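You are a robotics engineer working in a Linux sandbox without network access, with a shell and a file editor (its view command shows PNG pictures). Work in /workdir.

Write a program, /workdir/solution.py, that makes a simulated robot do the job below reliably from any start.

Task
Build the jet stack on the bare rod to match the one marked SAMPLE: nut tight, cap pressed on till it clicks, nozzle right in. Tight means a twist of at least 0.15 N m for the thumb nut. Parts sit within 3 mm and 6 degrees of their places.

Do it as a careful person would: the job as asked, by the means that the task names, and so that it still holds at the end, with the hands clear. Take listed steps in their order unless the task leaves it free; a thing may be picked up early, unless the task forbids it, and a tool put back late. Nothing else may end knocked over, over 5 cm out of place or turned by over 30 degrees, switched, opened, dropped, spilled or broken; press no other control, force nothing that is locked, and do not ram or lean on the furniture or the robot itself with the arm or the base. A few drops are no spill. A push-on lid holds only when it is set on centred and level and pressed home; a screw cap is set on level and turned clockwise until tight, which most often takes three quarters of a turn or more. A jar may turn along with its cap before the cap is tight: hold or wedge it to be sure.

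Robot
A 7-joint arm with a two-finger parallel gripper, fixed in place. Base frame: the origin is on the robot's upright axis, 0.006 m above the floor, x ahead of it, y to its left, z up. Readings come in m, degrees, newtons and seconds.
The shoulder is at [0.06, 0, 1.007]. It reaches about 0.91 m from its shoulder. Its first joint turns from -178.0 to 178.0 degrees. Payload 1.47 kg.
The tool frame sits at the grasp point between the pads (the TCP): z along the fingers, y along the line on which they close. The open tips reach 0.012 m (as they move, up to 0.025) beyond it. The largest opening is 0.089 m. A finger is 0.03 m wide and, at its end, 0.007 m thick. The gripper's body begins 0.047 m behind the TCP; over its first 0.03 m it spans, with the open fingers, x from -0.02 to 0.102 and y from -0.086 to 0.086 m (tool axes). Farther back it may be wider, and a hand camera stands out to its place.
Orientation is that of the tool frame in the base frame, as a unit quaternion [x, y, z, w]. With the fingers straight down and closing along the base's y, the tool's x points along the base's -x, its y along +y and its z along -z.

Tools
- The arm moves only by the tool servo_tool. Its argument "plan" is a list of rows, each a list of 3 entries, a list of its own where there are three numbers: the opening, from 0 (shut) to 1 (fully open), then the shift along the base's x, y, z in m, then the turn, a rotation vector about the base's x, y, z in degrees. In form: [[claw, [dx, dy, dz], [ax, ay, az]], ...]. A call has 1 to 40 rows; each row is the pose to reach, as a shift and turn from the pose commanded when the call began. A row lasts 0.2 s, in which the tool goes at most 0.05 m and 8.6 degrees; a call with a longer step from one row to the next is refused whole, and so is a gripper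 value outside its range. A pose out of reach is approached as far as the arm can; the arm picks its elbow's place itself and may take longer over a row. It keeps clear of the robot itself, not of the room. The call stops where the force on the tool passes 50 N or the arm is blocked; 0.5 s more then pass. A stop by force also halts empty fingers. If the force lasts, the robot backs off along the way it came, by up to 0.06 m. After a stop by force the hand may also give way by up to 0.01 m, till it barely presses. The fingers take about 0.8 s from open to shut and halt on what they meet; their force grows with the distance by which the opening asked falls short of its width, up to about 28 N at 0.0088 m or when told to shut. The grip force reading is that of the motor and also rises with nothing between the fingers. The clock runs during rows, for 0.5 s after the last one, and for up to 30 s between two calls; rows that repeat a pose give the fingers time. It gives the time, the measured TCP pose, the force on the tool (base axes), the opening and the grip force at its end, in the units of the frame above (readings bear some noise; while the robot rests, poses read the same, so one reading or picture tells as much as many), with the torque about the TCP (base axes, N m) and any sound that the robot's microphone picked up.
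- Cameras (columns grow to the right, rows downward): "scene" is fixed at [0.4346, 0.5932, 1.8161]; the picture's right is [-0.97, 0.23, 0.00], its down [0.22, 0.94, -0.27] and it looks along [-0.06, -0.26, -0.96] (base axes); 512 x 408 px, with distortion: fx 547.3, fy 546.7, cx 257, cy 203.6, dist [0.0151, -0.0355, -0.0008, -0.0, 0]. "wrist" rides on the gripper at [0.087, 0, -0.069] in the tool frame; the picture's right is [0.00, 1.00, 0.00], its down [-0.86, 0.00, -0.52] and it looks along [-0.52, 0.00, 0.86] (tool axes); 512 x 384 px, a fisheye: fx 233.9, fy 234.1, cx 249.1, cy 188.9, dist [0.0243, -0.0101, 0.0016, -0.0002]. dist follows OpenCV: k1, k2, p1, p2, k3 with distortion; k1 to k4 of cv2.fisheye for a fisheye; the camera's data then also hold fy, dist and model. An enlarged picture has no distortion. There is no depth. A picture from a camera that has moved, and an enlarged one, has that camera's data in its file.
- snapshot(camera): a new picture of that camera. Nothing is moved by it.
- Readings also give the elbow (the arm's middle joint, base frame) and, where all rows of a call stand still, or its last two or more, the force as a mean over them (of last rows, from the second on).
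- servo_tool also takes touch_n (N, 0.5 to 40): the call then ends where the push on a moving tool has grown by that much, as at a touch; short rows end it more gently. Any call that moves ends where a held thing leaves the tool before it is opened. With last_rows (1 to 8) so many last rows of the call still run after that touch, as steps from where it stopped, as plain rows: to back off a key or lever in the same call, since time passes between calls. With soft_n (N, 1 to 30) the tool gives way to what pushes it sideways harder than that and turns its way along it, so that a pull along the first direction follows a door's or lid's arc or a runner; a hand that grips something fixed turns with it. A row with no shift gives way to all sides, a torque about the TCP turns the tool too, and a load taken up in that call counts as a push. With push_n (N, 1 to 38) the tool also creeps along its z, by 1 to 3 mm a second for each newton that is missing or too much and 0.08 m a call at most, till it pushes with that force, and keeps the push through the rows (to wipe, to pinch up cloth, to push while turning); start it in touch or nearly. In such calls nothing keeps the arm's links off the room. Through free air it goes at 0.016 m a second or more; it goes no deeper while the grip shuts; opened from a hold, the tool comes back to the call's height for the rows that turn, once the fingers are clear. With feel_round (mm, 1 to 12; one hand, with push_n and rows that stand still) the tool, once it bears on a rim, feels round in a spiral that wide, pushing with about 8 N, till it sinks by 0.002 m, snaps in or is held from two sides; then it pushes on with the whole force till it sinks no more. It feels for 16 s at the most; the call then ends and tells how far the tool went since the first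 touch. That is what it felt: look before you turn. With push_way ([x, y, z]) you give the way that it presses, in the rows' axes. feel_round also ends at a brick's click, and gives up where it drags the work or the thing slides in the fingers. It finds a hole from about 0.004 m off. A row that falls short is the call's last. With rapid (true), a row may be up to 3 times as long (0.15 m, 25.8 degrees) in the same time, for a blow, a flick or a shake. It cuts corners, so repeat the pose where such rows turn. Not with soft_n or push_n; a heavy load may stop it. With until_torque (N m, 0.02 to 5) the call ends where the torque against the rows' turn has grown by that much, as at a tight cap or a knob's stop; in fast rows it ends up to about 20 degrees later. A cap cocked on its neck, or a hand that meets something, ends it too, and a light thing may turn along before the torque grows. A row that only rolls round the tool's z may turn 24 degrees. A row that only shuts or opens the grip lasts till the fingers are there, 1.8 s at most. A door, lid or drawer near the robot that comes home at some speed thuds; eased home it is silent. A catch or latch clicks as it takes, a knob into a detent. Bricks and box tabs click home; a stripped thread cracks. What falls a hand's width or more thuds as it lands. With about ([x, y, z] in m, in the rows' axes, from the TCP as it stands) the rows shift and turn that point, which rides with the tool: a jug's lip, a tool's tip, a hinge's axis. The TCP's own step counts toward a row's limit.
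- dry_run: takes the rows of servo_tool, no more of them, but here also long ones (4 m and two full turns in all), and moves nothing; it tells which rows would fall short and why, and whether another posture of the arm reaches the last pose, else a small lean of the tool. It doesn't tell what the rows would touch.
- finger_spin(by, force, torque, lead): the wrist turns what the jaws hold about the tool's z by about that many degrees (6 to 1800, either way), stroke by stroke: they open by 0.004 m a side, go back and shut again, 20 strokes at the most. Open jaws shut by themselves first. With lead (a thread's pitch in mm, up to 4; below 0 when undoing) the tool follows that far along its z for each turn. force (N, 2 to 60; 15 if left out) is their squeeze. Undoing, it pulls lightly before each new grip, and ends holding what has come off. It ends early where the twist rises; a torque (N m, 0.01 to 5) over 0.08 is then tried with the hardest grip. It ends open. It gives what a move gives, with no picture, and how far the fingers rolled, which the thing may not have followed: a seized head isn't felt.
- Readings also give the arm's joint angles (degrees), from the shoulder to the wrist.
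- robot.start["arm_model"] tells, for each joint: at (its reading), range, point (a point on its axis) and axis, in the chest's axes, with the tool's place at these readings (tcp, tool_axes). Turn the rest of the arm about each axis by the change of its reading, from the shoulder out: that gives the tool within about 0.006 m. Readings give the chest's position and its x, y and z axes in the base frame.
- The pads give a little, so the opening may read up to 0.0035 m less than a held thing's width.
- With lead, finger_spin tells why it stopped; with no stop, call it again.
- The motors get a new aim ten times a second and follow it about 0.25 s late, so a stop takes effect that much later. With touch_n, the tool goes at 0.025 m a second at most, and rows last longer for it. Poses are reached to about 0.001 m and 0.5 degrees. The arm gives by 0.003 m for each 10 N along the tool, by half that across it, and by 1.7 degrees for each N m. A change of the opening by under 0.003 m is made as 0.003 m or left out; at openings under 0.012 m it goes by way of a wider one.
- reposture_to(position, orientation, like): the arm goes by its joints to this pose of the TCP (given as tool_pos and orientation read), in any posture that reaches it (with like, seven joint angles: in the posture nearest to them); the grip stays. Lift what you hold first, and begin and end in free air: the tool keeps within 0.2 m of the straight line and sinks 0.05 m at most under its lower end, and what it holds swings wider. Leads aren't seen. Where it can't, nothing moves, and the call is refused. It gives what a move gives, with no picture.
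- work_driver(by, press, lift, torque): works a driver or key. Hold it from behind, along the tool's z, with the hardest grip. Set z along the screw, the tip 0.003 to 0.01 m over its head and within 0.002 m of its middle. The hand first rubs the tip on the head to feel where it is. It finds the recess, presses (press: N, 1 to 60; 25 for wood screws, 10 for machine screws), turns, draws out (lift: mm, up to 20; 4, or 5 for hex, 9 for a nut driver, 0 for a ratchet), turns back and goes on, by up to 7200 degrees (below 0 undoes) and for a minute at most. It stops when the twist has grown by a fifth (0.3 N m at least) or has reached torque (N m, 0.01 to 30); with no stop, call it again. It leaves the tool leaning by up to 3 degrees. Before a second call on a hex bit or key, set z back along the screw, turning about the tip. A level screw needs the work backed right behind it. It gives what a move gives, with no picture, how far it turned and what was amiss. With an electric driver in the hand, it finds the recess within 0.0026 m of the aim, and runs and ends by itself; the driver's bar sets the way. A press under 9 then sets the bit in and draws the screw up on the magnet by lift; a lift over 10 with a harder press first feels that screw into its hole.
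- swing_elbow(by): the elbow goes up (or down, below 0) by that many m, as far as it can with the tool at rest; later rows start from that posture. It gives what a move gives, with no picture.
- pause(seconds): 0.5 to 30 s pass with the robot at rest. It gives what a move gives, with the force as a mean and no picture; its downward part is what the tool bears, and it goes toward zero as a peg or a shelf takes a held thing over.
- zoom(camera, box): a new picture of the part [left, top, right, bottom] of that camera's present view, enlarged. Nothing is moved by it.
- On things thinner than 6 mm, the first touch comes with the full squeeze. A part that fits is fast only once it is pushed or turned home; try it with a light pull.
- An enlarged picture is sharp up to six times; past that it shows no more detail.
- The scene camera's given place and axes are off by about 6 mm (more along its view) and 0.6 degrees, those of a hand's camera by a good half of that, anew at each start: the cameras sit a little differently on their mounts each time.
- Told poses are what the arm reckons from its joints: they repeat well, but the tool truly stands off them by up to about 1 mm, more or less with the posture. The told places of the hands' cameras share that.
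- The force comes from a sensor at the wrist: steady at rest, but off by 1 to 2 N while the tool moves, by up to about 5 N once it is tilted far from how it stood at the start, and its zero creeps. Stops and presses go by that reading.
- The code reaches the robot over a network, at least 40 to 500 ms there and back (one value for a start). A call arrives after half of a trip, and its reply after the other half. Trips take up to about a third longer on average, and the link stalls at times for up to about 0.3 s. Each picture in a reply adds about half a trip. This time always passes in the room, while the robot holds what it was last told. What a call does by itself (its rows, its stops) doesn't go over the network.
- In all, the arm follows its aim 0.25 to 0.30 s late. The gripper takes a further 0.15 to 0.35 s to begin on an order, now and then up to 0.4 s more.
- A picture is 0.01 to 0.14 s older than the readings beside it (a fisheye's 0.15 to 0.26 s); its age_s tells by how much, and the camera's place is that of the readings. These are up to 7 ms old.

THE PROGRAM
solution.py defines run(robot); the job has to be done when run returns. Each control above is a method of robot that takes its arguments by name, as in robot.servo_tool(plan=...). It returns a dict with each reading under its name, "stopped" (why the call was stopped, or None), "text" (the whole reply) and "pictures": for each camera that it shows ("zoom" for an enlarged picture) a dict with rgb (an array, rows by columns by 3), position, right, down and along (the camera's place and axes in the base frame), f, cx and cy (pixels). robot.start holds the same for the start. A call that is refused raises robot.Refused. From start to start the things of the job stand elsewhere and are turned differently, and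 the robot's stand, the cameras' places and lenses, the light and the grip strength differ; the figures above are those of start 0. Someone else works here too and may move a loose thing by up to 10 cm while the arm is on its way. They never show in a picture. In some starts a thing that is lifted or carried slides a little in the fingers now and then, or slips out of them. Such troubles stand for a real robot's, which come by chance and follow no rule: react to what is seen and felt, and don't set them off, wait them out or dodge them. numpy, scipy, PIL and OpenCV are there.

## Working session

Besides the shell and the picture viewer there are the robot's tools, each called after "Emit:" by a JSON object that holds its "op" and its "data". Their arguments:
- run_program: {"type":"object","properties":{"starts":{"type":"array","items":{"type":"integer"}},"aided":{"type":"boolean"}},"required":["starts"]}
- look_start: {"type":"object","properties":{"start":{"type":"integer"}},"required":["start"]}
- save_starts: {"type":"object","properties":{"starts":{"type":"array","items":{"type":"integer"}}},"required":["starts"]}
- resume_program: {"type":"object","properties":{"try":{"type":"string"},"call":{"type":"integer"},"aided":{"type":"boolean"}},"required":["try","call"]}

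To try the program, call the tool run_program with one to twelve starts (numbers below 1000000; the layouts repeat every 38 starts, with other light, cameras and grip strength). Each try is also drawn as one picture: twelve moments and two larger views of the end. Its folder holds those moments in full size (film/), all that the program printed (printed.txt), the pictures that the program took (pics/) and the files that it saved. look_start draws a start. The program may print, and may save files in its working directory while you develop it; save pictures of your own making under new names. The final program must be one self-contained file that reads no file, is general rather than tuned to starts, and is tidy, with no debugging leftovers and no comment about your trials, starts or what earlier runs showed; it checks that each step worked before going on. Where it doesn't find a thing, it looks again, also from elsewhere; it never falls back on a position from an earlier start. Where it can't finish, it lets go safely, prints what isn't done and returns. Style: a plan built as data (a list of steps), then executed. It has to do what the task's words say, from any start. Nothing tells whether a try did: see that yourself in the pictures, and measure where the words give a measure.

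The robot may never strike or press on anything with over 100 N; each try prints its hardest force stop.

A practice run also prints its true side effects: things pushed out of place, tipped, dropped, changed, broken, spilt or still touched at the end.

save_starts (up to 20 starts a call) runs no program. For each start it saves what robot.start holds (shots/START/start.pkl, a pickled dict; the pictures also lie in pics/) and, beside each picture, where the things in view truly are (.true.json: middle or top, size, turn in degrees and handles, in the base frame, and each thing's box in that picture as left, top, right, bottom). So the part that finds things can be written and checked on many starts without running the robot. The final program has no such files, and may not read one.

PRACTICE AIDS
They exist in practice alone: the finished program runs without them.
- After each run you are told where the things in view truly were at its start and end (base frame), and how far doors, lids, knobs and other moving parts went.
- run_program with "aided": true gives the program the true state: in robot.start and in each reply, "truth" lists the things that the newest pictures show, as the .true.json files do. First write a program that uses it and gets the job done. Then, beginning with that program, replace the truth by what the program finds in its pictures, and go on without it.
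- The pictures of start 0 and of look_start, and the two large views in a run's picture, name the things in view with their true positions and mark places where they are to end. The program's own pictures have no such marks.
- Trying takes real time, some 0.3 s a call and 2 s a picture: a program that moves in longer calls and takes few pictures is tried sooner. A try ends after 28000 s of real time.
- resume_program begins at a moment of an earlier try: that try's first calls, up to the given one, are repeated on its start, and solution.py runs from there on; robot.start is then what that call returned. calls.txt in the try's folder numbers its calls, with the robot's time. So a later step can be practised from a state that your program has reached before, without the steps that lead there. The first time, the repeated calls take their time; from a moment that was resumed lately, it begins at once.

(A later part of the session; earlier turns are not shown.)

```bash
cd /workdir && ls && wc -l src/* dev/* && cat src/00_head.py src/10_shape.py src/20_parts.py
```

```text
dev
pics
runs
shots
solution.py
src
start0
view
    92 src/00_head.py
    81 src/10_shape.py
    93 src/20_parts.py
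   193 src/30_view.py
   136 src/35_find.py
   212 src/40_model.py
   182 src/50_arm.py
   138 src/60_look.py
    59 src/65_grasp.py
   112 src/70_job.py
    19 dev/build.py
     1 dev/corr0.npy
    25 dev/e1.py
    38 dev/e2.py
    22 dev/e3.py
    24 dev/e4.py
     9 dev/f1.py
    15 dev/f2.py
    18 dev/g1.py
    27 dev/g2.py
    19 dev/g3.py
    85 dev/geo.py
    13 dev/k1.py
   480 dev/lay2.pkl
   461 dev/layouts.pkl
    91 dev/lib0.py
    19 dev/m1.py
    46 dev/m2.py
    32 dev/m3.py
    19 dev/mk_lay.py
    12 dev/mont.py
    11 dev/p1.py
    13 dev/sheet.py
    53 dev/wrap.py
     9 dev/x1.py
    20 dev/x2.py
     5 dev/x3.py
     6 dev/x4.py
  2890 total
"""Builds the jet stack on the bare rod so that it matches the sample.

Lengths are in metres and angles in degrees, except for the drawings of the
parts and of the hand, which are in millimetres.
"""
from dataclasses import dataclass

import cv2
import numpy as np
from scipy.optimize import least_squares
from scipy.sparse.csgraph import dijkstra
from scipy.spatial.transform import Rotation

MM = 1e-3
X, Y, Z = np.eye(3)


class Trouble(Exception):
    """A step did not work, and may be tried again."""


# ---------------------------------------------------------------- geometry

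def unit(v):
    v = np.asarray(v, float)
    return v / (np.linalg.norm(v, axis=-1, keepdims=True) + 1e-15)


def turn(axis, degrees):
    return Rotation.from_rotvec(unit(axis) * np.radians(degrees)).as_matrix()


def rotvec(matrix):
    return Rotation.from_matrix(matrix).as_rotvec(degrees=True)


def angle(a, b):
    return np.degrees(np.arccos(np.clip(unit(a) @ unit(b), -1, 1)))


def swing(a, b):
    """The least turn that takes direction a to direction b."""
    return turn(np.cross(a, b), angle(a, b))


def heading(v):
    return np.degrees(np.arctan2(v[1], v[0]))


def flat(v):
    return np.asarray(v, float) * (1, 1, 0)


def apart(a, b):
    """Distance as seen from above."""
    return np.linalg.norm(flat(a - b), axis=-1)


class Pose:
    """A place p and axes R. pose @ other chains poses, pose(points) maps points."""

    def __init__(self, p=(0, 0, 0), R=np.eye(3)):
        self.p, self.R = np.array(p, float), np.array(R, float)

    def __call__(self, points):
        return np.asarray(points) @ self.R.T + self.p

    def __matmul__(self, other):
        return Pose(self(other.p), self.R @ other.R)

    def __add__(self, shift):
        return Pose(self.p + shift, self.R)

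    @property
    def inv(self):
        return Pose(-self.p @ self.R, self.R.T)

    @property
    def axis(self):
        return self.R[:, 2]

    def nudged(self, twist):
        """Shifted by twist[:3] and turned in place by twist[3:] (radians)."""
        return Pose(self.p + twist[:3], Rotation.from_rotvec(twist[3:]).as_matrix() @ self.R)


    def twist_to(self, other):
        return np.r_[other.p - self.p, np.radians(rotvec(other.R @ self.R.T))]


def upright(pose):
    return Pose(pose.p, swing(pose.axis, Z) @ pose.R)

# ---------------------------------------------------------------- shapes

class Body:
    """A section (radius, height) swept round an axis: round, or with flat sides."""
    CELL = 0.1 * MM

    def __init__(self, section, sides=0, pose=Pose()):
        self.section, self.sides, self.pose = np.array(section, float) * MM, sides, pose
        cells = np.round(self.section / self.CELL).astype(np.int32) + (0, 4)
        solid = np.zeros(cells.max(0)[::-1] + 4, np.uint8)
        cv2.fillPoly(solid, [cells], 1)
        self.solid = cv2.erode(solid, np.ones((5, 5), np.uint8)) > 0

    def outline(self, a):
        """Points of the cross-section of radius 1 at the angles a, and its direction there."""
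        face, scale = a, np.ones_like(a)
        if self.sides:
            step = 2 * np.pi / self.sides
            face = np.round(a / step) * step
            scale = 1 / np.cos(a - face)
        return (np.c_[scale * np.cos(a), scale * np.sin(a), 0 * a],
                np.c_[-np.sin(face), np.cos(face), 0 * a])

    def contains(self, points):
        x, y, z = np.moveaxis(self.pose.inv(points), -1, 0)
        r = np.hypot(x, y)
        if self.sides:
            step = 2 * np.pi / self.sides
            r = r * np.cos((np.arctan2(y, x) + step / 2) % step - step / 2)
        rows, cols = self.solid.shape
        return self.solid[np.clip(z / self.CELL + 4.5, 0, rows - 1).astype(int),
                          np.minimum(r / self.CELL + 0.5, cols - 1).astype(int)]

    def edges(self, eye, gap):
        """Points, about gap apart, on rims, ridges and outlines as seen from eye."""
        eye = self.pose.inv(eye)
        points, ways = [], []
        for (r, z), (r2, z2) in zip(self.section, np.roll(self.section, -1, 0)):
            if r == 0:
                continue
            count = 12 * int(np.ceil(2 * np.pi * r / gap / 12))
            rim, way = self.outline((np.arange(count) + 0.5) * 2 * np.pi / count)
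            points.append(rim * r + Z * z)
            ways.append(way)
            if z == z2 or r2 == 0:
                continue
            if self.sides:
                angles = (np.arange(self.sides) + 0.5) * 2 * np.pi / self.sides
            else:
                cosine = (r + (r2 - r) * (eye[2] - z) / (z2 - z)) / (np.hypot(*eye[:2]) + 1e-9)
                if abs(cosine) > 0.98:
                    continue
                angles = np.arctan2(eye[1], eye[0]) + np.arccos(cosine) * np.array([-1, 1])
            count = int(np.hypot(r2 - r, z2 - z) / gap)
            for out in self.outline(angles)[0]:
                line = out * (r2 - r) + Z * (z2 - z)
                points.append(out * r + Z * z + np.outer((np.arange(count) + 0.5) / max(count, 1), line))
                ways.append(np.tile(unit(line), (count, 1)))
        return self.pose(np.vstack(points)), np.vstack(ways) @ self.pose.R.T


class Shape:
    """A rigid thing made of bodies."""
    SIGHT = np.r_[0.4:4:0.4, 4:20:1, 20:70:2] * MM

    def __init__(self, *bodies):
        self.bodies = bodies

    def contains(self, points):
        return np.any([body.contains(points) for body in self.bodies], axis=0)

    def hides(self, eye, points):
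        return self.contains(points[:, None] + unit(eye - points)[:, None] * self.SIGHT[:, None]).any(1)

    def edges(self, eye, gap):
        """The edge points that the thing itself leaves in sight, and their directions."""
        points, ways = map(np.vstack, zip(*(body.edges(eye, gap) for body in self.bodies)))
        seen = ~self.hides(eye, points)
        return points[seen], ways[seen]


def tube(outer, inner, height, bevel):
    return Shape(Body([(inner + bevel, 0), (outer, 0), (outer, height - 0.15),
                       (inner + bevel, height), (inner, height - bevel), (inner, bevel)]))


def skirt(outer, recess, seat, spigot=None):
    top = [(spigot, 14), (spigot, 18.6), (spigot - 1.35, 20), (3.3, 20)] if spigot else [(3.3, 14)]
    return Shape(Body([(3.3, 9), (recess, 9), (recess, 0), (outer, 0), (outer, 9), (seat, 14)] + top))


@dataclass(frozen=True, eq=False)
class Part:
    """A loose part. Its own frame has z along its axis, from the end that goes on first."""
    name: str
    kind: str
    metal: str
    shape: Shape
    radius: float
    height: float
    band: tuple     # the stretch of its axis where the fingers can hold it
    seat: float     # how high above the bench it sits in the sample


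def part(name, kind, metal, shape, radius, height, band, seat):
    return Part(name, kind, metal, shape, radius * MM, height * MM, (band[0] * MM, band[1] * MM), seat * MM)


RING = part("splash ring", "ring", "copper", tube(29.4, 24.4, 10, 1.25), 29.4, 10, (0, 10), 30)
CHIMNEYS = [
    part(f"{size} chimney", "chimney", "steel", tube(r, r - 2.6, h, 0.6), r, h, (0, h), seat)
    for size, r, h, seat in (("widest", 24, 32, 30), ("wide", 19, 28, 67),
                             ("narrow", 14, 26, 100), ("narrowest", 9.5, 24, 131))]
SKIRTS = [
    part("widest skirt", "skirt", "steel", skirt(29.5, 24.3, 19.5, 16.1), 29.5, 20, (0, 9), 53),
    part("wide skirt", "skirt", "steel", skirt(24.5, 19.3, 14.5, 11.1), 24.5, 20, (0, 9), 86),
    part("narrow skirt", "skirt", "steel", skirt(19.5, 14.3, 10, 6.6), 19.5, 20, (0, 9), 117),
    part("narrowest skirt", "skirt", "steel", skirt(15, 9.8, 8), 15, 14, (0, 9), 146)]
NUT = part("thumb nut", "nut", "brass",
           Shape(Body([(3.3, 1), (4.3, 0), (6.8, 0), (6.8, 3), (10.8, 3), (10.8, 13), (3.3, 13)])), 11, 13, (3, 13), 160)
CAP = part("cold cap", "cap", "copper",
           Shape(Body([(0, 9), (3.3, 9), (3.3, 0), (14, 0), (14, 13), (13, 14), (0, 14)])), 14, 14, (0, 13), 174.5)
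NOZZLE = part("ejector nozzle", "nozzle", "brass",
              Shape(Body([(0, 0), (4.2, 0), (5.5, 1.3), (5.5, 15), (0, 15)]),
                    Body([(0, 15), (8, 15), (8, 37), (0, 37)], sides=6),
                    Body([(0, 37), (5, 37), (5, 41.3), (4.3, 42), (0, 42)])), 9.2, 42, (15, 37), 18)
NOZZLE_FLAT = 8 * MM
PARTS = [RING, *CHIMNEYS, *SKIRTS, NUT, CAP, NOZZLE]
TALLEST = CHIMNEYS[0].height

# A stand's frame: on the bench under its rod, x out of its port, y toward the wall.
ROD_TOP = 183.4 * MM
PORT_MOUTH = np.array([50, 0, 18]) * MM
STAND = Shape(
    Body([(0, 6), (32.9, 6), (32.9, 29), (31.9, 30), (21.1, 30), (21.1, 34.5), (19.6, 36), (2.95, 36),
          (2.95, 181.4), (1.95, 183.4), (0, 183.4)]),
    Body([(0, 30), (11, 30), (11, 49.9), (7, 50), (5.8, 48.8), (5.8, 31), (0, 31)],
         pose=Pose(Z * 18 * MM, turn(Y, 90))),
    *(Body([(0, 6), (4, 6), (4, 9), (0, 9)], 6, Pose((x * MM, y * MM, 0))) for x in (-44, 44) for y in (-40, 40)))


def seat_of(part):
    """A part's pose in its stand's frame once it is home."""
    if part is NOZZLE:
        return Pose(PORT_MOUTH - X * part.band[0], turn(Y, 90))
    return Pose(Z * part.seat)


def assembly(parts):
    return Shape(*STAND.bodies, *(Body(body.section / MM, body.sides, seat_of(part) @ body.pose)
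                                  for part in parts for body in part.shape.bodies))



def middle(part, pose):
    return pose(Z * part.height / 2)


def resting(part, spot, axes):
    """A part's pose with those axes and its middle over spot, which is on the bench."""
    lying = NOZZLE_FLAT if part is NOZZLE else part.radius
    height = part.height / 2 if abs(axes[2, 2]) > 0.7 else lying
    return Pose(spot + Z * height - axes[:, 2] * part.height / 2, axes)


def lying_axes(yaw):
    return turn(Z, yaw) @ turn(Y, 90)


def hull(part):
    """Points round a part."""
    a = np.radians(range(0, 360, 20))
    return np.vstack([np.c_[np.cos(a) * part.radius, np.sin(a) * part.radius, 0 * a + z] for z in (0, part.height)])
```

```bash
cd /workdir && cat src/30_view.py src/35_find.py
```

```text
# ---------------------------------------------------------------- pictures

class View:
    """A picture with the pose (right, down, along) and the lens of its camera."""

    def __init__(self, picture, correction=Pose()):
        self.rgb = np.asarray(picture["rgb"], np.float32)
        axes = np.c_[picture["right"], picture["down"], picture["along"]]
        self.told = Pose(picture["position"], Rotation.from_matrix(axes).as_matrix())
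        self.pose = self.told @ correction
        self.focal = np.array([picture["f"], picture.get("fy", picture["f"])])
        self.centre = np.array([picture["cx"], picture["cy"]])
        self.fisheye = picture.get("model") == "fisheye"
        self.dist = np.asarray(picture.get("dist", np.zeros(5)), float)
        self.size = np.array(self.rgb.shape[1::-1])
        self.tool = None
        self.screens = []
        self.ridge_maps = {}

    def project(self, points, pose=None):
        x, y, z = np.moveaxis((pose or self.pose).inv(points), -1, 0)
        k = self.dist
        if self.fisheye:
            r = np.hypot(x, y) + 1e-12
            a = np.minimum(np.arctan2(r, z), 1.7)
            scale = a * np.polyval([k[3], k[2], k[1], k[0], 1], a * a) / r
            x, y = x * scale, y * scale
        else:
            x, y = x / np.maximum(z, 1e-3), y / np.maximum(z, 1e-3)
            r2 = np.minimum(x * x + y * y, 1)
            scale = np.polyval([k[4], k[1], k[0], 1], r2)
            x, y = (x * scale + 2 * k[2] * x * y + k[3] * (r2 + 2 * x * x),
                    y * scale + 2 * k[3] * x * y + k[2] * (r2 + 2 * y * y))
        return np.stack([x, y], -1) * self.focal + self.centre

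    def shows(self, points, border=3):
        """Which points lie in the picture and not behind one of its screens."""
        pixels = self.project(points)
        inside = ((pixels >= border) & (pixels < self.size - border)).all(-1)
        inside &= unit(points - self.pose.p) @ self.pose.axis > 0.5
        for hides in self.screens:
            inside &= ~hides(points)
        return inside

    def pixel_size(self, point):
        return max(self.pose.inv(point)[2], 0.03) / self.focal[0]

    def colours(self, points):
        return sample(self.rgb, self.project(points))

    def lift(self, pixel, near, normal=Z):
        """The point seen at pixel, in the plane through near."""
        plane = swing(Z, normal + 1e-9 * X)[:, :2].T
        for _ in range(6):
            here = self.project(near)
            slope = (self.project(near + plane * 1e-4) - here) / 1e-4
            step = np.linalg.lstsq(slope.T, pixel - here, rcond=None)[0] @ plane
            near = near + step / max(1, np.linalg.norm(step) / 0.1)
        return near

    def ridges(self, shrink):
        """Edge strength in the shrunk picture, for each of eight directions across the edge."""
        if shrink not in self.ridge_maps:
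            image = cv2.resize(self.rgb, None, fx=1 / shrink, fy=1 / shrink, interpolation=cv2.INTER_AREA)
            image = cv2.GaussianBlur(image, (0, 0), 0.7)
            grid = np.dstack(np.meshgrid(*map(np.arange, image.shape[1::-1])))
            dx, dy = (cv2.Scharr(image, -1, *order) / 32 for order in ((1, 0), (0, 1)))
            whole = (dx * dx + dy * dy).sum(2) + 1e-6
            maps = []
            for a in np.arange(8) * np.pi / 8:
                way = np.float32([np.cos(a), np.sin(a)])
                slope = np.linalg.norm(dx * way[0] + dy * way[1], axis=2)
                crest = slope >= np.maximum(sample(slope, grid + way), sample(slope, grid - way))
                ridge = crest * clearness(slope, image) * (slope * slope / whole) ** 2
                maps.append(np.maximum(ridge, 0.7 * cv2.dilate(ridge, np.ones((3, 3)))))
            self.ridge_maps[shrink] = np.array(maps)
        return self.ridge_maps[shrink]


def clearness(slope, colour):
    """From 0 for grain to 1 for a plain edge."""
    contrast = slope / (colour.mean(-1) + 40)
    return contrast ** 2 / (contrast ** 2 + 0.05 ** 2)


def sample(image, pixels):
    grid = np.clip(pixels, -9, 9999).reshape(len(pixels), -1, 2).astype(np.float32)
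    values = cv2.remap(image, grid, None, cv2.INTER_LINEAR, borderMode=cv2.BORDER_REPLICATE)
    return values.reshape(pixels.shape[:-1] + image.shape[2:])


class Outline:
    """The visible edges of a shape, laid over a picture."""

    def __init__(self, view, shape, pose, spacing=5):
        size = view.pixel_size(pose.p)
        points, ways = shape.edges(pose.inv(view.pose.p), max(spacing * size, 0.6 * MM))
        seen = view.shows(pose(points))
        self.view, self.points, self.share = view, points[seen], seen.mean()
        self.pixels = view.project(pose(self.points))
        along = view.project(pose(self.points + ways[seen] * 1e-4)) - self.pixels
        self.length = np.minimum(np.linalg.norm(along, axis=1) * size / 1e-4, 1)
        self.along = unit(along)
        self.normals = self.along[:, ::-1] * (1, -1)

    def across(self, pose, camera=None):
        """How far each edge point moves across its edge, in pixels, with the shape at pose."""
        return ((self.view.project(pose(self.points), camera) - self.pixels) * self.normals).sum(1)


class Trace(Outline):
    """An outline with the edges that the picture has within reach (pixels) of each of its points."""
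    STEP = 0.5

    def __init__(self, view, shape, pose, reach):
        super().__init__(view, shape, pose)
        if len(self.points) < 12:
            raise Trouble("the camera does not see enough")
        self.offsets = np.arange(-reach - 4, reach + 4.1, self.STEP)
        line = self.pixels[:, None] + self.normals[:, None] * self.offsets[:, None]
        image = cv2.GaussianBlur(view.rgb, (0, 0), 0.8)
        colour = np.mean([sample(image, line + self.along[:, None] * s) for s in (-2, -1, 0, 1, 2)], 0)
        slope = np.linalg.norm(np.gradient(colour, self.STEP, axis=1), axis=2)
        left, right = np.roll(slope, 1, 1), np.roll(slope, -1, 1)
        self.strength = ((slope > left) & (slope >= right)) * clearness(slope, colour)
        self.strength[:, [0, -1]] = 0
        bend = np.minimum(left - 2 * slope + right, -1e-6)
        self.peaks = self.offsets + self.STEP * np.clip(0.5 * (left - right) / bend, -1, 1)

    def nearest(self, across, blur):
        """The picture's best edge near each point, and how well it supports that point."""
        support = self.strength * np.exp(-0.5 * ((self.peaks - across[:, None]) / blur) ** 2)
        best = np.arange(len(across)), support.argmax(1)
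        return self.peaks[best], support[best] * self.length


def search(view, shape, poses, reach, detail, normal=Z):
    """Slides each pose by up to reach in its plane to where its edges match best, down to
    the size detail. Gives (match, pose) pairs, the best first."""
    size = view.pixel_size(poses[0].p)
    shrink = max(1, round(detail / size))
    span = int(reach / size / shrink) + 1
    ridges = np.pad(view.ridges(shrink), ((0, 0), (span, span + 1), (span, span + 1)))
    found = []
    for pose in poses:
        line = Outline(view, shape, pose, 3 * shrink)
        if line.share < 0.3:
            continue
        cells = ((line.pixels + 0.5) / shrink).astype(int)
        ways = np.round(np.arctan2(line.normals[:, 1], line.normals[:, 0]) * 8 / np.pi).astype(int) % 8
        match = sum(float(length) * ridges[way, v:v + 2 * span + 1, u:u + 2 * span + 1]
                    for (u, v), way, length in zip(cells, ways, line.length)) / line.length.sum()
        slide = (np.array(np.unravel_index(match.argmax(), match.shape)[::-1]) - span) * shrink
        middle = pose(line.points.mean(0))
        found.append((match.max(), pose + (view.lift(view.project(middle) + slide, middle, normal) - middle)))
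    return sorted(found, key=lambda pair: -pair[0])


def refine(view, shape, pose, freedom, blurs=(5, 3, 2, 1.2, 0.8)):
    """Fits a pose to a fraction of a pixel. Each row of freedom is a likely nudge of it.
    Gives the share of the edges that match, and the pose."""
    start, amount = pose, np.zeros(len(freedom))
    for blur in blurs:
        trace = Trace(view, shape, pose, 4 * blur)
        for _ in range(3):
            across = trace.across(pose)
            slopes = np.array([trace.across(pose.nudged(row * 0.01)) - across for row in freedom]) * 100
            target, support = trace.nearest(across, blur)
            weighted = slopes * support / (3 * blur) ** 2
            amount += np.linalg.solve(weighted @ slopes.T + np.eye(len(amount)),
                                      weighted @ (target - across) - amount)
            pose = start.nudged(amount @ freedom)
    return trace.nearest(trace.across(pose), 1)[1].sum() / trace.length.sum(), pose


def calibrate(sightings, shape):
    """From (view, pose found in it) pairs of one upright shape: its true pose, the error
    of the hand camera's mount, and how many pixels the two leave unexplained."""
    lines = [Outline(view, shape, pose, 15) for view, pose in sightings]
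    guess = upright(sightings[0][1])

    def unpack(x):
        return guess.nudged(np.r_[x[:3], 0, 0, x[3]]), Pose().nudged(x[4:])

    def misses(x):
        pose, correction = unpack(x)
        return np.concatenate([line.across(pose, line.view.told @ correction) for line in lines])

    x = least_squares(lambda x: np.r_[misses(x) / 5, x[4:7] / (4 * MM), x[7:] / 0.006],
                      np.zeros(10), x_scale=1e-3).x
    return *unpack(x), misses(x).std()


# ---------------------------------------------------------------- finding things in a picture

def ground(frame, xs, ys, cell, height=0.0):
    """A level grid of points in frame, rows along its y."""
    x, y = np.meshgrid(np.arange(*xs, cell), np.arange(*ys, cell))
    return frame(np.dstack([x, y, np.full_like(x, height)]))


def tints(colours):
    """Warmth (red over blue), redness (red over green) and brightness, all as logarithms."""
    red, green, blue = np.moveaxis(np.log(colours + 6), -1, 0)
    return red - blue, red - green, np.log(colours.mean(-1) + 6)


def mat_tints(colours):
    """The usual tints of the blue mat among colours."""
    warmth, redness, light = tints(colours)
    blue = (warmth < -0.35) & (light > 3.2)
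    if blue.sum() < 50:
        raise Trouble("the bench is not in view")
    return [np.median(tint[blue]) for tint in (warmth, redness, light)]


def ring_mean(image, inner, outer):
    r = np.hypot(*np.mgrid[-outer:outer + 1, -outer:outer + 1])
    ring = (r >= inner) & (r <= outer)
    return cv2.filter2D(image.astype(np.float32), -1, ring / ring.sum())


def spot_stands(view, level):
    """Rough places of the bare stand (steel on a deep blue plate) and of the sample (on a red plate)."""
    points = ground(Pose(Z * level), (-0.4, 1.0), (-1.0, 1.0), 4 * MM)
    colours, seen = view.colours(points), view.shows(points)
    warmth, redness, _ = tints(colours)
    mat_warmth, mat_redness, _ = mat_tints(colours[seen])
    blue = seen & (warmth < mat_warmth / 2)
    deep = blue & (redness - warmth > mat_redness - mat_warmth + 0.12)
    red = ring_mean(seen & (redness > 0.9), 8, 13) * np.minimum(ring_mean(blue, 20, 30), 0.3) / 0.3
    bare = ring_mean(deep, 9, 12) * ring_mean(seen & ~blue, 0, 6) * ring_mean(blue, 18, 24)
    bare *= cv2.dilate(red, np.ones((151, 151))) > 0.2
    if bare.max() < 0.2:
        raise Trouble("the stands are not in view")
    stand = points[np.unravel_index(bare.argmax(), bare.shape)]
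    red *= apart(points, stand) < 0.42
    return stand, points[np.unravel_index(red.argmax(), red.shape)]


def loosely(shift, spin=0.0, lean=0.0, rise=None):
    """Likely nudges of a pose: sideways, up, leaning and about the upright."""
    sizes = np.r_[shift, shift, shift if rise is None else rise, np.radians([lean, lean, spin])]
    return np.diag(sizes)[sizes > 0]


def fit_stand(view, shape, guess, reach, yaws, rises):
    """Finds a stand within reach of guess, turned by one of yaws and higher by one of rises."""
    sight = (guess.p - view.pose.p) / (guess.p - view.pose.p)[2]
    turned = [Pose(guess.p, turn(Z, yaw) @ guess.R) for yaw in yaws]
    pose = first(search(view, shape, turned, reach, 2 * MM))[1]
    pose = first(search(view, shape, [pose + sight * rise for rise in rises], 5 * MM, 0.8 * MM))[1]
    match, pose = refine(view, shape, pose, loosely(5 * MM, 3, 0.4), (5, 3, 2, 1.2, 0.8))
    note("fit_stand", match, pose.p * 1e3, rotvec(pose.R))
    if match < 0.4:
        raise Trouble("the stand does not look as it should")
    return pose


def first(found):
    if not found:
        raise Trouble("the camera does not see enough")
    return found[0]


def bench_edges(views, stand):
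    """Where the mat ends in front of the stand and behind it, at the wall (along the stand's y)."""
    cell, half = 2 * MM, 0.34
    points = ground(stand, (-0.3, 0.3), (-half, half), cell)
    blue = seen = 0
    for view in views:
        colours, shown = view.colours(points), view.shows(points)
        blue = blue + (shown & (tints(colours)[0] < mat_tints(colours[shown])[0] / 2)).sum(1)
        seen = seen + shown.sum(1)
    ys = np.arange(-half, half, cell)[(blue < 0.25 * seen) & (seen > 60)]
    if not (ys < -0.08).any() or not (ys > 0.08).any():
        raise Trouble("the bench's edges are not in view")
    return ys[ys < -0.08].max(), ys[ys > 0.08].min() - cell



def blobs(view, room, spot, reach):
    """Rough places of what stands out from the mat within reach of spot, the nearest first."""
    cell, x = 2 * MM, room.stand.inv(spot)[0]
    points = ground(room.stand, (x - reach - 0.05, x + reach + 0.05), (room.front + 9 * MM, room.wall - 5 * MM), cell)
    colours = view.colours(points)
    seen = view.shows(points) & ~behind_posts(room.posts(), view.pose.p, points, 5 * MM)
    odd = seen & (tints(colours)[0] > 0.55 * mat_tints(colours[seen])[0])
    on_mat = ring_mean(seen & ~odd, 19, 23) >= 0.6 * ring_mean(seen, 19, 23)
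    _, _, boxes, centres = cv2.connectedComponentsWithStats(cv2.dilate(odd.astype(np.uint8), np.ones((3, 3))))
    places = [view.lift(view.project(points[row, column]), points[row, column] + Z * 0.015) - Z * 0.015
              for box, (column, row) in zip(boxes[1:], centres[1:].astype(int)) if box[4] > 24 and on_mat[row, column]]
    return sorted((place for place in places if apart(place, spot) < reach), key=lambda place: apart(place, spot))


def fit_part(view, part, poses, reach, freedom, normal=Z):
    """The best fit of a part near any of poses: how well its edges and its metal match, and its pose."""
    fits = [(0.0, poses[0])]
    for _, pose in search(view, part.shape, poses, reach, 1.2 * MM, normal)[:4]:
        try:
            pose = first(search(view, part.shape, [pose], min(reach, 12 * MM), 0.5 * MM, normal))[1]
            fits.append(refine(view, part.shape, pose, freedom))
        except Trouble:
            continue
    match, pose = max(fits, key=lambda fit: fit[0])
    return match * (match > 0 and has_colour(view, part, pose)), pose


def has_colour(view, part, pose):
    """Whether a part at pose is of the right metal: steel is grey, copper and brass are warm."""
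    line = Outline(view, part.shape, pose)
    step = line.normals * 0.8 * MM / view.pixel_size(pose.p)
    warmth = np.maximum(*(tints(sample(view.rgb, line.pixels + side))[0] for side in (step, -step)))
    return (np.median(warmth) > 0.35) == (part.metal != "steel")


def fit_resting(view, part, poses, reach):
    lying = abs(poses[0].axis[2]) < 0.7
    return fit_part(view, part, poses, reach, loosely(2 * MM, 6 * lying, 0, 0.5 * MM))


def identify(view, spot, parts):
    """Which of parts is on the bench near spot, as (match, pose, part)."""
    fits = []
    for part in parts:
        axes = [lying_axes(yaw) for yaw in range(0, 360, 8)] if part is NOZZLE else [np.eye(3)]
        fits.append((*fit_resting(view, part, [resting(part, spot, R) for R in axes], part.radius + 0.012), part))
    return max(fits, key=lambda fit: fit[0])
```

```bash
cd /workdir && cat src/40_model.py src/50_arm.py
```

```text
# ---------------------------------------------------------------- the robot and the room

FULL_OPENING = 0.0888


def hand_axes(yaw, tilt):
    """Fingers down and the camera looking toward yaw; tilt leans the hand over to its camera."""
    return turn(Z, yaw) @ turn(Y, 180 - tilt)


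def finger_reach(width):
    """How far the tips stand beyond the TCP; they draw back as the jaws open."""
    return np.interp(width / MM, (0, 15, 23, 36, 49, 63, 76, 89), (24.5, 25.2, 25.1, 24.3, 22.9, 20.3, 16.8, 12)) * MM


def loft(sections, gap):
    """Points on the skin round rectangles (z, x from, x to, y from, y to)."""
    points = []
    for a, b in zip(np.array(sections, float), np.array(sections[1:], float)):
        for level, (z, x0, x1, y0, y1) in enumerate(np.linspace(a, b, int(np.abs(b - a).max() / gap) + 2)):
            x, y = np.meshgrid(np.linspace(x0, x1, int((x1 - x0) / gap) + 2),
                               np.linspace(y0, y1, int((y1 - y0) / gap) + 2))
            skin = np.ones(x.shape, bool)
            skin[1:-1, 1:-1] = not points
            if level or not points:
                points.append(np.c_[x[skin], y[skin], np.full(skin.sum(), z)])
    return np.vstack(points) * MM


HAND_BODY = np.vstack([
    loft([(-47, -20, 20, -50, 50), (-60, -22, 22, -56, 56), (-150, -37, 37, -54, 54), (-180, -37, 37, -52, 52)], 12),
    loft([(-83, -55, -30, -16, 16), (-120, -55, -30, -16, 16)], 9),
    loft([(-62, 96, 100, -13, 13), (-75, 75, 107, -13, 13), (-85, 68, 112, -13, 13),
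          (-98, 52, 91, -13, 13), (-128, 30, 45, -7, 7)], 8)])


def hand_points(width):
    """The hand's skin in the tool frame."""
    tip, pad = finger_reach(width) / MM, width / 2 / MM
    knuckle = 57 + 0.7 * pad
    finger = loft([(tip, -13, 13, pad, pad + 7), (tip - 2, -15, 15, pad, pad + 7), (tip - 36, -15, 15, pad, pad + 11),
                   (tip - 43, -13, 13, pad, pad + 18), (tip - 70, -8, 8, pad + 10, knuckle),
                   (tip - 85, -8, 8, pad + 10, knuckle)], 8)
    return np.vstack([finger, finger * (1, -1, 1), HAND_BODY])


def behind_hand(tool, width, eye, points):
    """Which points the fingers or the palm hide from the hand camera."""
    tip, pad = finger_reach(width) / MM, width / 2 / MM
    finger = [((-16, pad + 1, -50), (16, pad + 12, tip + 1)), ((-14, pad + 1, -70), (14, 90, tip - 40))]
    boxes = finger + [((a[0], -b[1], a[2]), (b[0], -a[1], b[2])) for a, b in finger] + [((-22, -58, -150), (22, 58, -45))]
    eye = tool.inv(eye)
    rays = tool.inv(points) - eye + 1e-12
    hidden = np.zeros(rays.shape[:-1], bool)
    for low, high in np.array(boxes) * MM:
        a, b = (low - eye) / rays, (high - eye) / rays
        hidden |= np.maximum(np.minimum(a, b).max(-1), 0) < np.minimum(np.maximum(a, b).min(-1), 1)
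    return hidden


def behind_posts(posts, eye, points, margin):
    """Which points upright posts (x, y, top, radius) hide from eye."""
    rays, hidden = eye - points, np.zeros(points.shape[:-1], bool)
    run, rise = flat(rays), np.maximum(rays[..., 2], 1e-6)
    for post in posts:
        under = np.minimum((post[2] + margin - points[..., 2]) / rise, 1)
        nearest = np.clip(((post[:3] - points) * run).sum(-1) / ((run * run).sum(-1) + 1e-12), 0, np.maximum(under, 0))
        hidden |= (under > 0) & (apart(points + rays * nearest[..., None], post[:3]) < post[3] + margin)
    return hidden


class Chain:
    """The arm's kinematics, for many postures at once."""

    def __init__(self, start):
        model, chest = start["arm_model"], Pose(start["chest position"], np.transpose(start["chest axes"]))
        self.at, self.range = np.array(model["at"]), np.array(model["range"])
        self.points, self.axes = chest(model["point"]), unit(model["axis"]) @ chest.R.T
        self.tool = chest @ Pose(model["tcp"], np.transpose(model["tool_axes"]))
        self.shoulder = self.points[0]

    def forward(self, joints):
        """The tool's places and axes, and the places and axes of the joints."""
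        joints = np.atleast_2d(joints)
        R, p = np.tile(np.eye(3), (len(joints), 1, 1)), np.zeros((len(joints), 3))
        places, axes = [], []
        for point, axis, by in zip(self.points, self.axes, np.radians(joints - self.at).T):
            places.append(R @ point + p)
            axes.append(R @ axis)
            R = R @ Rotation.from_rotvec(np.outer(by, axis)).as_matrix()
            p = places[-1] - R @ point
        return R @ self.tool.p + p, R @ self.tool.R, np.stack(places, 1), np.stack(axes, 1)

    def poses(self, joints):
        return [Pose(p, R) for p, R in zip(*self.forward(joints)[:2])]

    def solve(self, poses, like=None):
        """Elbow-up joints for each pose (from like on, if given), and how awkward they are:
        about 0 for an easy posture, infinite where there is none."""
        goal_p, goal_R = np.array([pose.p for pose in poses]), np.array([pose.R for pose in poses])
        joints = self.first_guess(goal_p, goal_R) if like is None else np.zeros((len(poses), 7)) + like
        joints[:, 0] += joints[:, 2] * np.cos(np.radians(joints[:, 1]))
        joints[:, 2] = 0
        free = [0, 1, 3, 4, 5, 6]
        for _ in range(30):
            p, R, places, axes = self.forward(joints)
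            miss = np.c_[goal_p - p, 0.3 * Rotation.from_matrix(goal_R @ R.transpose(0, 2, 1)).as_rotvec()]
            slopes = np.dstack([np.cross(axes, p[:, None] - places), 0.3 * axes])[:, free]
            if np.abs(miss).max() < 1e-4:
                break
            step = np.degrees(np.linalg.solve(slopes @ slopes.transpose(0, 2, 1) + 1e-4 * np.eye(6),
                                              slopes @ miss[..., None]))[..., 0]
            joints[:, free] += step / np.maximum(np.abs(step).max(1, keepdims=True) / 25, 1)
        if like is None:
            joints = (joints + 180) % 360 - 180
        spare = np.minimum(joints - self.range[:, 0], self.range[:, 1] - joints).min(1)
        agility = np.linalg.svd(slopes, compute_uv=False)[:, -1]
        folded = joints[:, 3] - 140
        strain = np.clip(1 - spare / 25, 0, 1) + np.clip(1 - agility / 0.09, 0, 1) * 2 + np.clip(folded / 15, 0, 2)
        possible = (np.abs(miss).max(1) < 3e-4) & (spare > 5) & (agility > 0.015) & (folded < 25)
        return joints, np.where(possible & (joints[:, 3] > 28), strain, np.inf)

    def first_guess(self, places, axes):
        wrist = places - 0.25 * axes[:, :, 2] - self.shoulder
        out = np.hypot(wrist[:, 0], wrist[:, 1]) - 0.06
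        bend = np.degrees(np.arccos(np.minimum(np.hypot(out, wrist[:, 2]) / 0.65, 0.97)))
        joints = np.zeros((len(places), 7))
        joints[:, 0] = heading(wrist.T)
        joints[:, 1] = 80 - heading((out, wrist[:, 2])) - 1.1 * bend
        joints[:, 3] = 23 + 2 * bend
        joint_axes = self.forward(joints)[3]
        forearm, hinge = joint_axes[:, 4], joint_axes[:, 5]
        along, aside, under = ((axes[:, :, 2] * v).sum(1) for v in (forearm, hinge, np.cross(hinge, forearm)))
        side = np.where(under < -np.abs(aside), -1, 1)
        joints[:, 4] = heading((under * side, aside * side))
        joints[:, 5] = heading((along, np.hypot(under, aside) * side))
        roll = self.forward(joints)[1].transpose(0, 2, 1) @ axes
        joints[:, 6] = heading((roll[:, 0, 0], roll[:, 1, 0]))
        return joints


class Room:
    """What stands on the bench, as upright posts (x, y, top, radius), with the wall behind."""

    def __init__(self, chain, stand, sample, front, wall):
        self.chain, self.stand, self.sample = chain, stand, sample
        self.front, self.wall = front, wall
        self.loose, self.built = {}, []

    @property
    def level(self):
        return self.stand.p[2]

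    @property
    def back(self):
        return self.stand.R[:, 1]

    def posts(self, without=()):
        posts = [self.stand_posts(self.sample, PARTS, sign=True)]
        if STAND not in without:
            posts.append(self.stand_posts(self.stand, self.built))
        for part, pose in self.loose.items():
            if part not in without:
                rise = np.sqrt(1.0001 - pose.axis[2] ** 2) * part.radius
                spots = pose(np.outer((0.15, 0.5, 0.85) if part is NOZZLE else (0, 1), Z * part.height))
                posts.append([(*(spot + Z * rise), part.radius) for spot in spots])
        return np.vstack(posts)

    @staticmethod
    def stand_posts(stand, parts, sign=False):
        posts = [(0, 0, ROD_TOP / MM, 3), (0, 0, 36, 22), (0, 0, 30, 33), (41, 0, 29, 13), (0, 0, 6, 54)]
        posts += [(x, y, 9, 22) for x in (-36, 36) for y in (-32, 32)]
        posts += [(0, 0, (p.seat + p.height) / MM, p.radius / MM) for p in parts if p is not NOZZLE]
        posts += [(x, 0, 26, 10) for x in (56, 68) if NOZZLE in parts]
        posts += [(x, -25, 41, 6) for x in range(-152, -54, 6) if sign]
        posts = np.array(posts) * MM
        return np.c_[stand(posts[:, :3]), posts[:, 3]]

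    @staticmethod
    def gap_to_posts(points, posts, within=0.04):
        """The least distance between points and posts, up to within."""
        points = points[points[:, 2] < posts[:, 2].max() + within]
        if len(points):
            outside = np.maximum(points.min(0) - posts[:, :3], (posts[:, :3] - points.max(0)) * (1, 1, 0))
            posts = posts[(outside - np.outer(posts[:, 3], (1, 1, 0))).max(1) < within]
        for x, y, top, radius in posts:
            low = points[points[:, 2] < top + within]
            if len(low):
                aside, above = np.hypot(low[:, 0] - x, low[:, 1] - y) - radius, low[:, 2] - top
                within = min(within, np.hypot(np.maximum(aside, 0), np.maximum(above, 0)).min())
        return within

    def gap_to_wall(self, points):
        return self.wall - ((points - self.stand.p) @ self.back).max()

    def hand_gap(self, points, posts):
        return min(self.gap_to_wall(points), self.gap_to_posts(points, posts))

    def travel_gap(self, points, posts):
        """Also counts the layer over the bench where a part may stand that is not on the map."""
        return min(self.hand_gap(points, posts), points[:, 2].min() - self.level - TALLEST)

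    def arm_gaps(self, joints, posts):
        """For each posture, the room round the wrist and the forearm."""
        p, R, places, axes = self.chain.forward(joints)
        spine = [p - R[:, :, 2] * back for back in (0.2, 0.25)]
        spine += [places[:, 5] + axes[:, 5] * aside for aside in (-0.06, 0, 0.06)]
        spine += [places[:, 5] - axes[:, 4] * back for back in (0.08, 0.16, 0.24)]
        return np.array([min(self.gap_to_wall(s), self.gap_to_posts(s, posts, 0.1), s[:, 2].min() - self.level) - 0.055
                         for s in np.stack(spine, 1)])


# ---------------------------------------------------------------- moving

class Slipped(Trouble):
    """The held part has left the fingers."""


@dataclass
class Way:
    """Tool poses to be passed in straight lines, one choice among many."""
    cost: float
    poses: list
    width: float = 0.0
    postures: np.ndarray = None


class Arm:
    """Moves the tool and keeps track of its pose, which the readings give only roughly."""

    def __init__(self, robot):
        self.robot, self.reading = robot, robot.start
        self.chain = Chain(robot.start)
        self.pose = self.read_pose()
        self.opening = robot.start["width"]
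        self.rested = True

    @property
    def joints(self):
        return np.array(self.reading["joint angles"])

    @property
    def width(self):
        return self.reading["width"]

    @property
    def force(self):
        return np.array(self.reading["wrist_force"])

    def read_pose(self):
        return Pose(self.reading["tool_pos"], Rotation.from_quat(self.reading["orientation"]).as_matrix())

    def call(self, control, **arguments):
        self.rested = control == "pause"
        try:
            self.reading = getattr(self.robot, control)(**arguments)
        except self.robot.Refused as refusal:
            raise Trouble(f"{control} was refused: {refusal}") from None
        return self.reading["stopped"]

    def rest(self):
        if not self.rested:
            self.call("pause", seconds=0.5)

    def rows(self, poses):
        claw = float(np.clip(self.opening / FULL_OPENING, 0, 1))
        return [[claw, (pose.p - self.pose.p).tolist(), rotvec(pose.R @ self.pose.R.T).tolist()] for pose in poses]

    def line(self, target, speed, start=None):
        """Poses, one a row, on the straight way to target."""
        start = start or self.pose
        twist = start.twist_to(target)
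        count = int(max(np.linalg.norm(twist[:3]) / (0.2 * speed), np.linalg.norm(twist[3:]) / 0.14)) + 1
        return [start.nudged(twist * (row + 1) / count) for row in range(count)]

    def follow(self, poses, **options):
        """Runs through poses. Tells whether a touch ended the move early."""
        while poses:
            turned = [np.linalg.norm(rotvec(pose.R @ self.pose.R.T)) > 160 for pose in poses[:40]]
            count = turned.index(True) if any(turned) else len(turned)
            start, goal = self.pose, poses[count - 1]
            stopped = self.call("servo_tool", plan=self.rows(poses[:count]), **options)
            poses, self.pose = poses[count:], self.read_pose()
            if stopped and "as much as was asked" in stopped:
                way = unit(goal.p - start.p)
                self.pose = Pose(start.p + way * (way @ (self.pose.p - start.p)), goal.R)
                return True
            if stopped:
                raise Trouble(stopped)
            if "soft_n" not in options and "push_n" not in options:
                if np.linalg.norm(self.pose.p - goal.p) > 6 * MM or np.linalg.norm(rotvec(self.pose.R @ goal.R.T)) > 3:
                    raise Trouble("the arm fell short")
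                self.pose = goal
        return False

    def glide(self, target, speed=0.1, **options):
        return self.follow(self.line(target, speed), **options)

    def set_opening(self, opening):
        self.opening = min(opening, FULL_OPENING)
        self.call("servo_tool", plan=self.rows([self.pose]))

    def reposture(self, joints):
        """Goes by the joints, which brings back an elbow that has wandered off. Tells whether it could."""
        pose = self.chain.poses(joints)[0]
        try:
            stopped = self.call("reposture_to", position=pose.p.tolist(), like=joints.tolist(),
                                orientation=Rotation.from_matrix(pose.R).as_quat().tolist())
        except Trouble:
            return False
        self.pose = self.read_pose()
        if stopped:
            raise Trouble(stopped)
        return True

    def ranked(self, ways):
        """The ways that the arm can follow, with its postures filled in, the best first."""
        joints, postures, strains = None, [], []
        for poses in zip(*(way.poses for way in ways)):
            joints, strain = self.chain.solve(poses, joints)
            postures.append(joints)
            strains.append(strain)
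        for way, joints, strain in zip(ways, zip(*postures), zip(*strains)):
            way.postures = np.array(joints)
            way.cost += max(strain) + np.linalg.norm(joints[0] - self.joints) / 1000
        return sorted((way for way in ways if np.isfinite(way.cost)), key=lambda way: way.cost)

    def sweep(self, a, b, step=0.04):
        """Postures on the way from joints a to joints b, the hand moving by step at most."""
        p, R = self.chain.forward(np.linspace(a, b, 13))[:2]
        turns = Rotation.from_matrix(R[1:] @ R[:-1].transpose(0, 2, 1)).magnitude()
        count = 12 * max(np.linalg.norm(np.diff(p, axis=0), axis=1).max() / step, turns.max() / 0.13)
        return np.linspace(a, b, int(max(count, np.abs(b - a).max() / 10)) + 2)[1:]

    def route(self, room, goal, skin):
        """The postures through which the arm gets to the joints goal without touching anything."""
        posts = room.posts()
        nodes = [self.joints, goal]
        ends = self.chain.poses(nodes)
        for joints, end in zip(nodes[:2], ends):
            inward = unit(flat(self.chain.shoulder - end.p))
            detours = [end + (Z * max(room.level + height - end.p[2], 0.02) + shift) for height in (0.14, 0.29)
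                       for shift in (0 * X, -0.06 * room.back, -0.14 * room.back, 0.1 * inward, 0.2 * inward)]
            found, strain = self.chain.solve(detours, joints)
            nodes += list(found[np.isfinite(strain)])
            hubs = [Pose(room.stand((x, -0.06, 0.29)), hand_axes(heading(room.back) + 180, 0)) for x in (-0.2, 0, 0.2)]
            found, strain = self.chain.solve(hubs)
            nodes += [np.r_[hub[:6], joints[6]] for hub in found[np.isfinite(strain)]]
        end_gaps = [room.travel_gap(end(skin), posts) for end in ends]

        def is_clear(a, b):
            postures = self.sweep(a, b, 0.015)
            for pose in self.chain.poses(postures):
                need = min(0.02, *(gap - 0.4 * abs(gap) + 0.15 * np.linalg.norm(pose.p - end.p)
                                   for gap, end in zip(end_gaps, ends)))
                if room.travel_gap(pose(skin), posts) < need:
                    return False
            return room.arm_gaps(postures, posts).min() > 0.005

        nodes = np.array(nodes)
        places = self.chain.forward(nodes)[0]
        costs = (0.1 + np.linalg.norm(places[:, None] - places, axis=2)
                 + np.linalg.norm(nodes[:, None] - nodes, axis=2) / 400)
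        cleared = set()
        while True:
            previous = dijkstra(costs, indices=1, return_predecessors=True)[1]
            if previous[0] < 0:
                return None
            path = [0]
            while path[-1] != 1:
                path.append(previous[path[-1]])
            for a, b in zip(path, path[1:]):
                if (a, b) not in cleared and not is_clear(nodes[a], nodes[b]):
                    costs[a, b] = costs[b, a] = 0
                    break
                cleared.add((a, b))
            else:
                return nodes[path]

    def travel(self, room, way, load=np.empty((0, 3))):
        """Goes round everything to where way begins. Tells whether it could."""
        target = way.poses[0]
        path = self.route(room, way.postures[0], np.vstack([hand_points(max(self.width, self.opening)), load]))
        if path is None:
            return False
        if abs(self.joints[2]) > 30 and self.reposture(path[1]):
            path[0] = path[1]
        poses = [self.pose]
        for pose in self.chain.poses(np.vstack([self.sweep(a, b) for a, b in zip(path, path[1:])]))[:-1] + [target]:
            poses += self.line(pose, 0.24, poses[-1])
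        self.follow(poses[1:] + [target])
        return True
```

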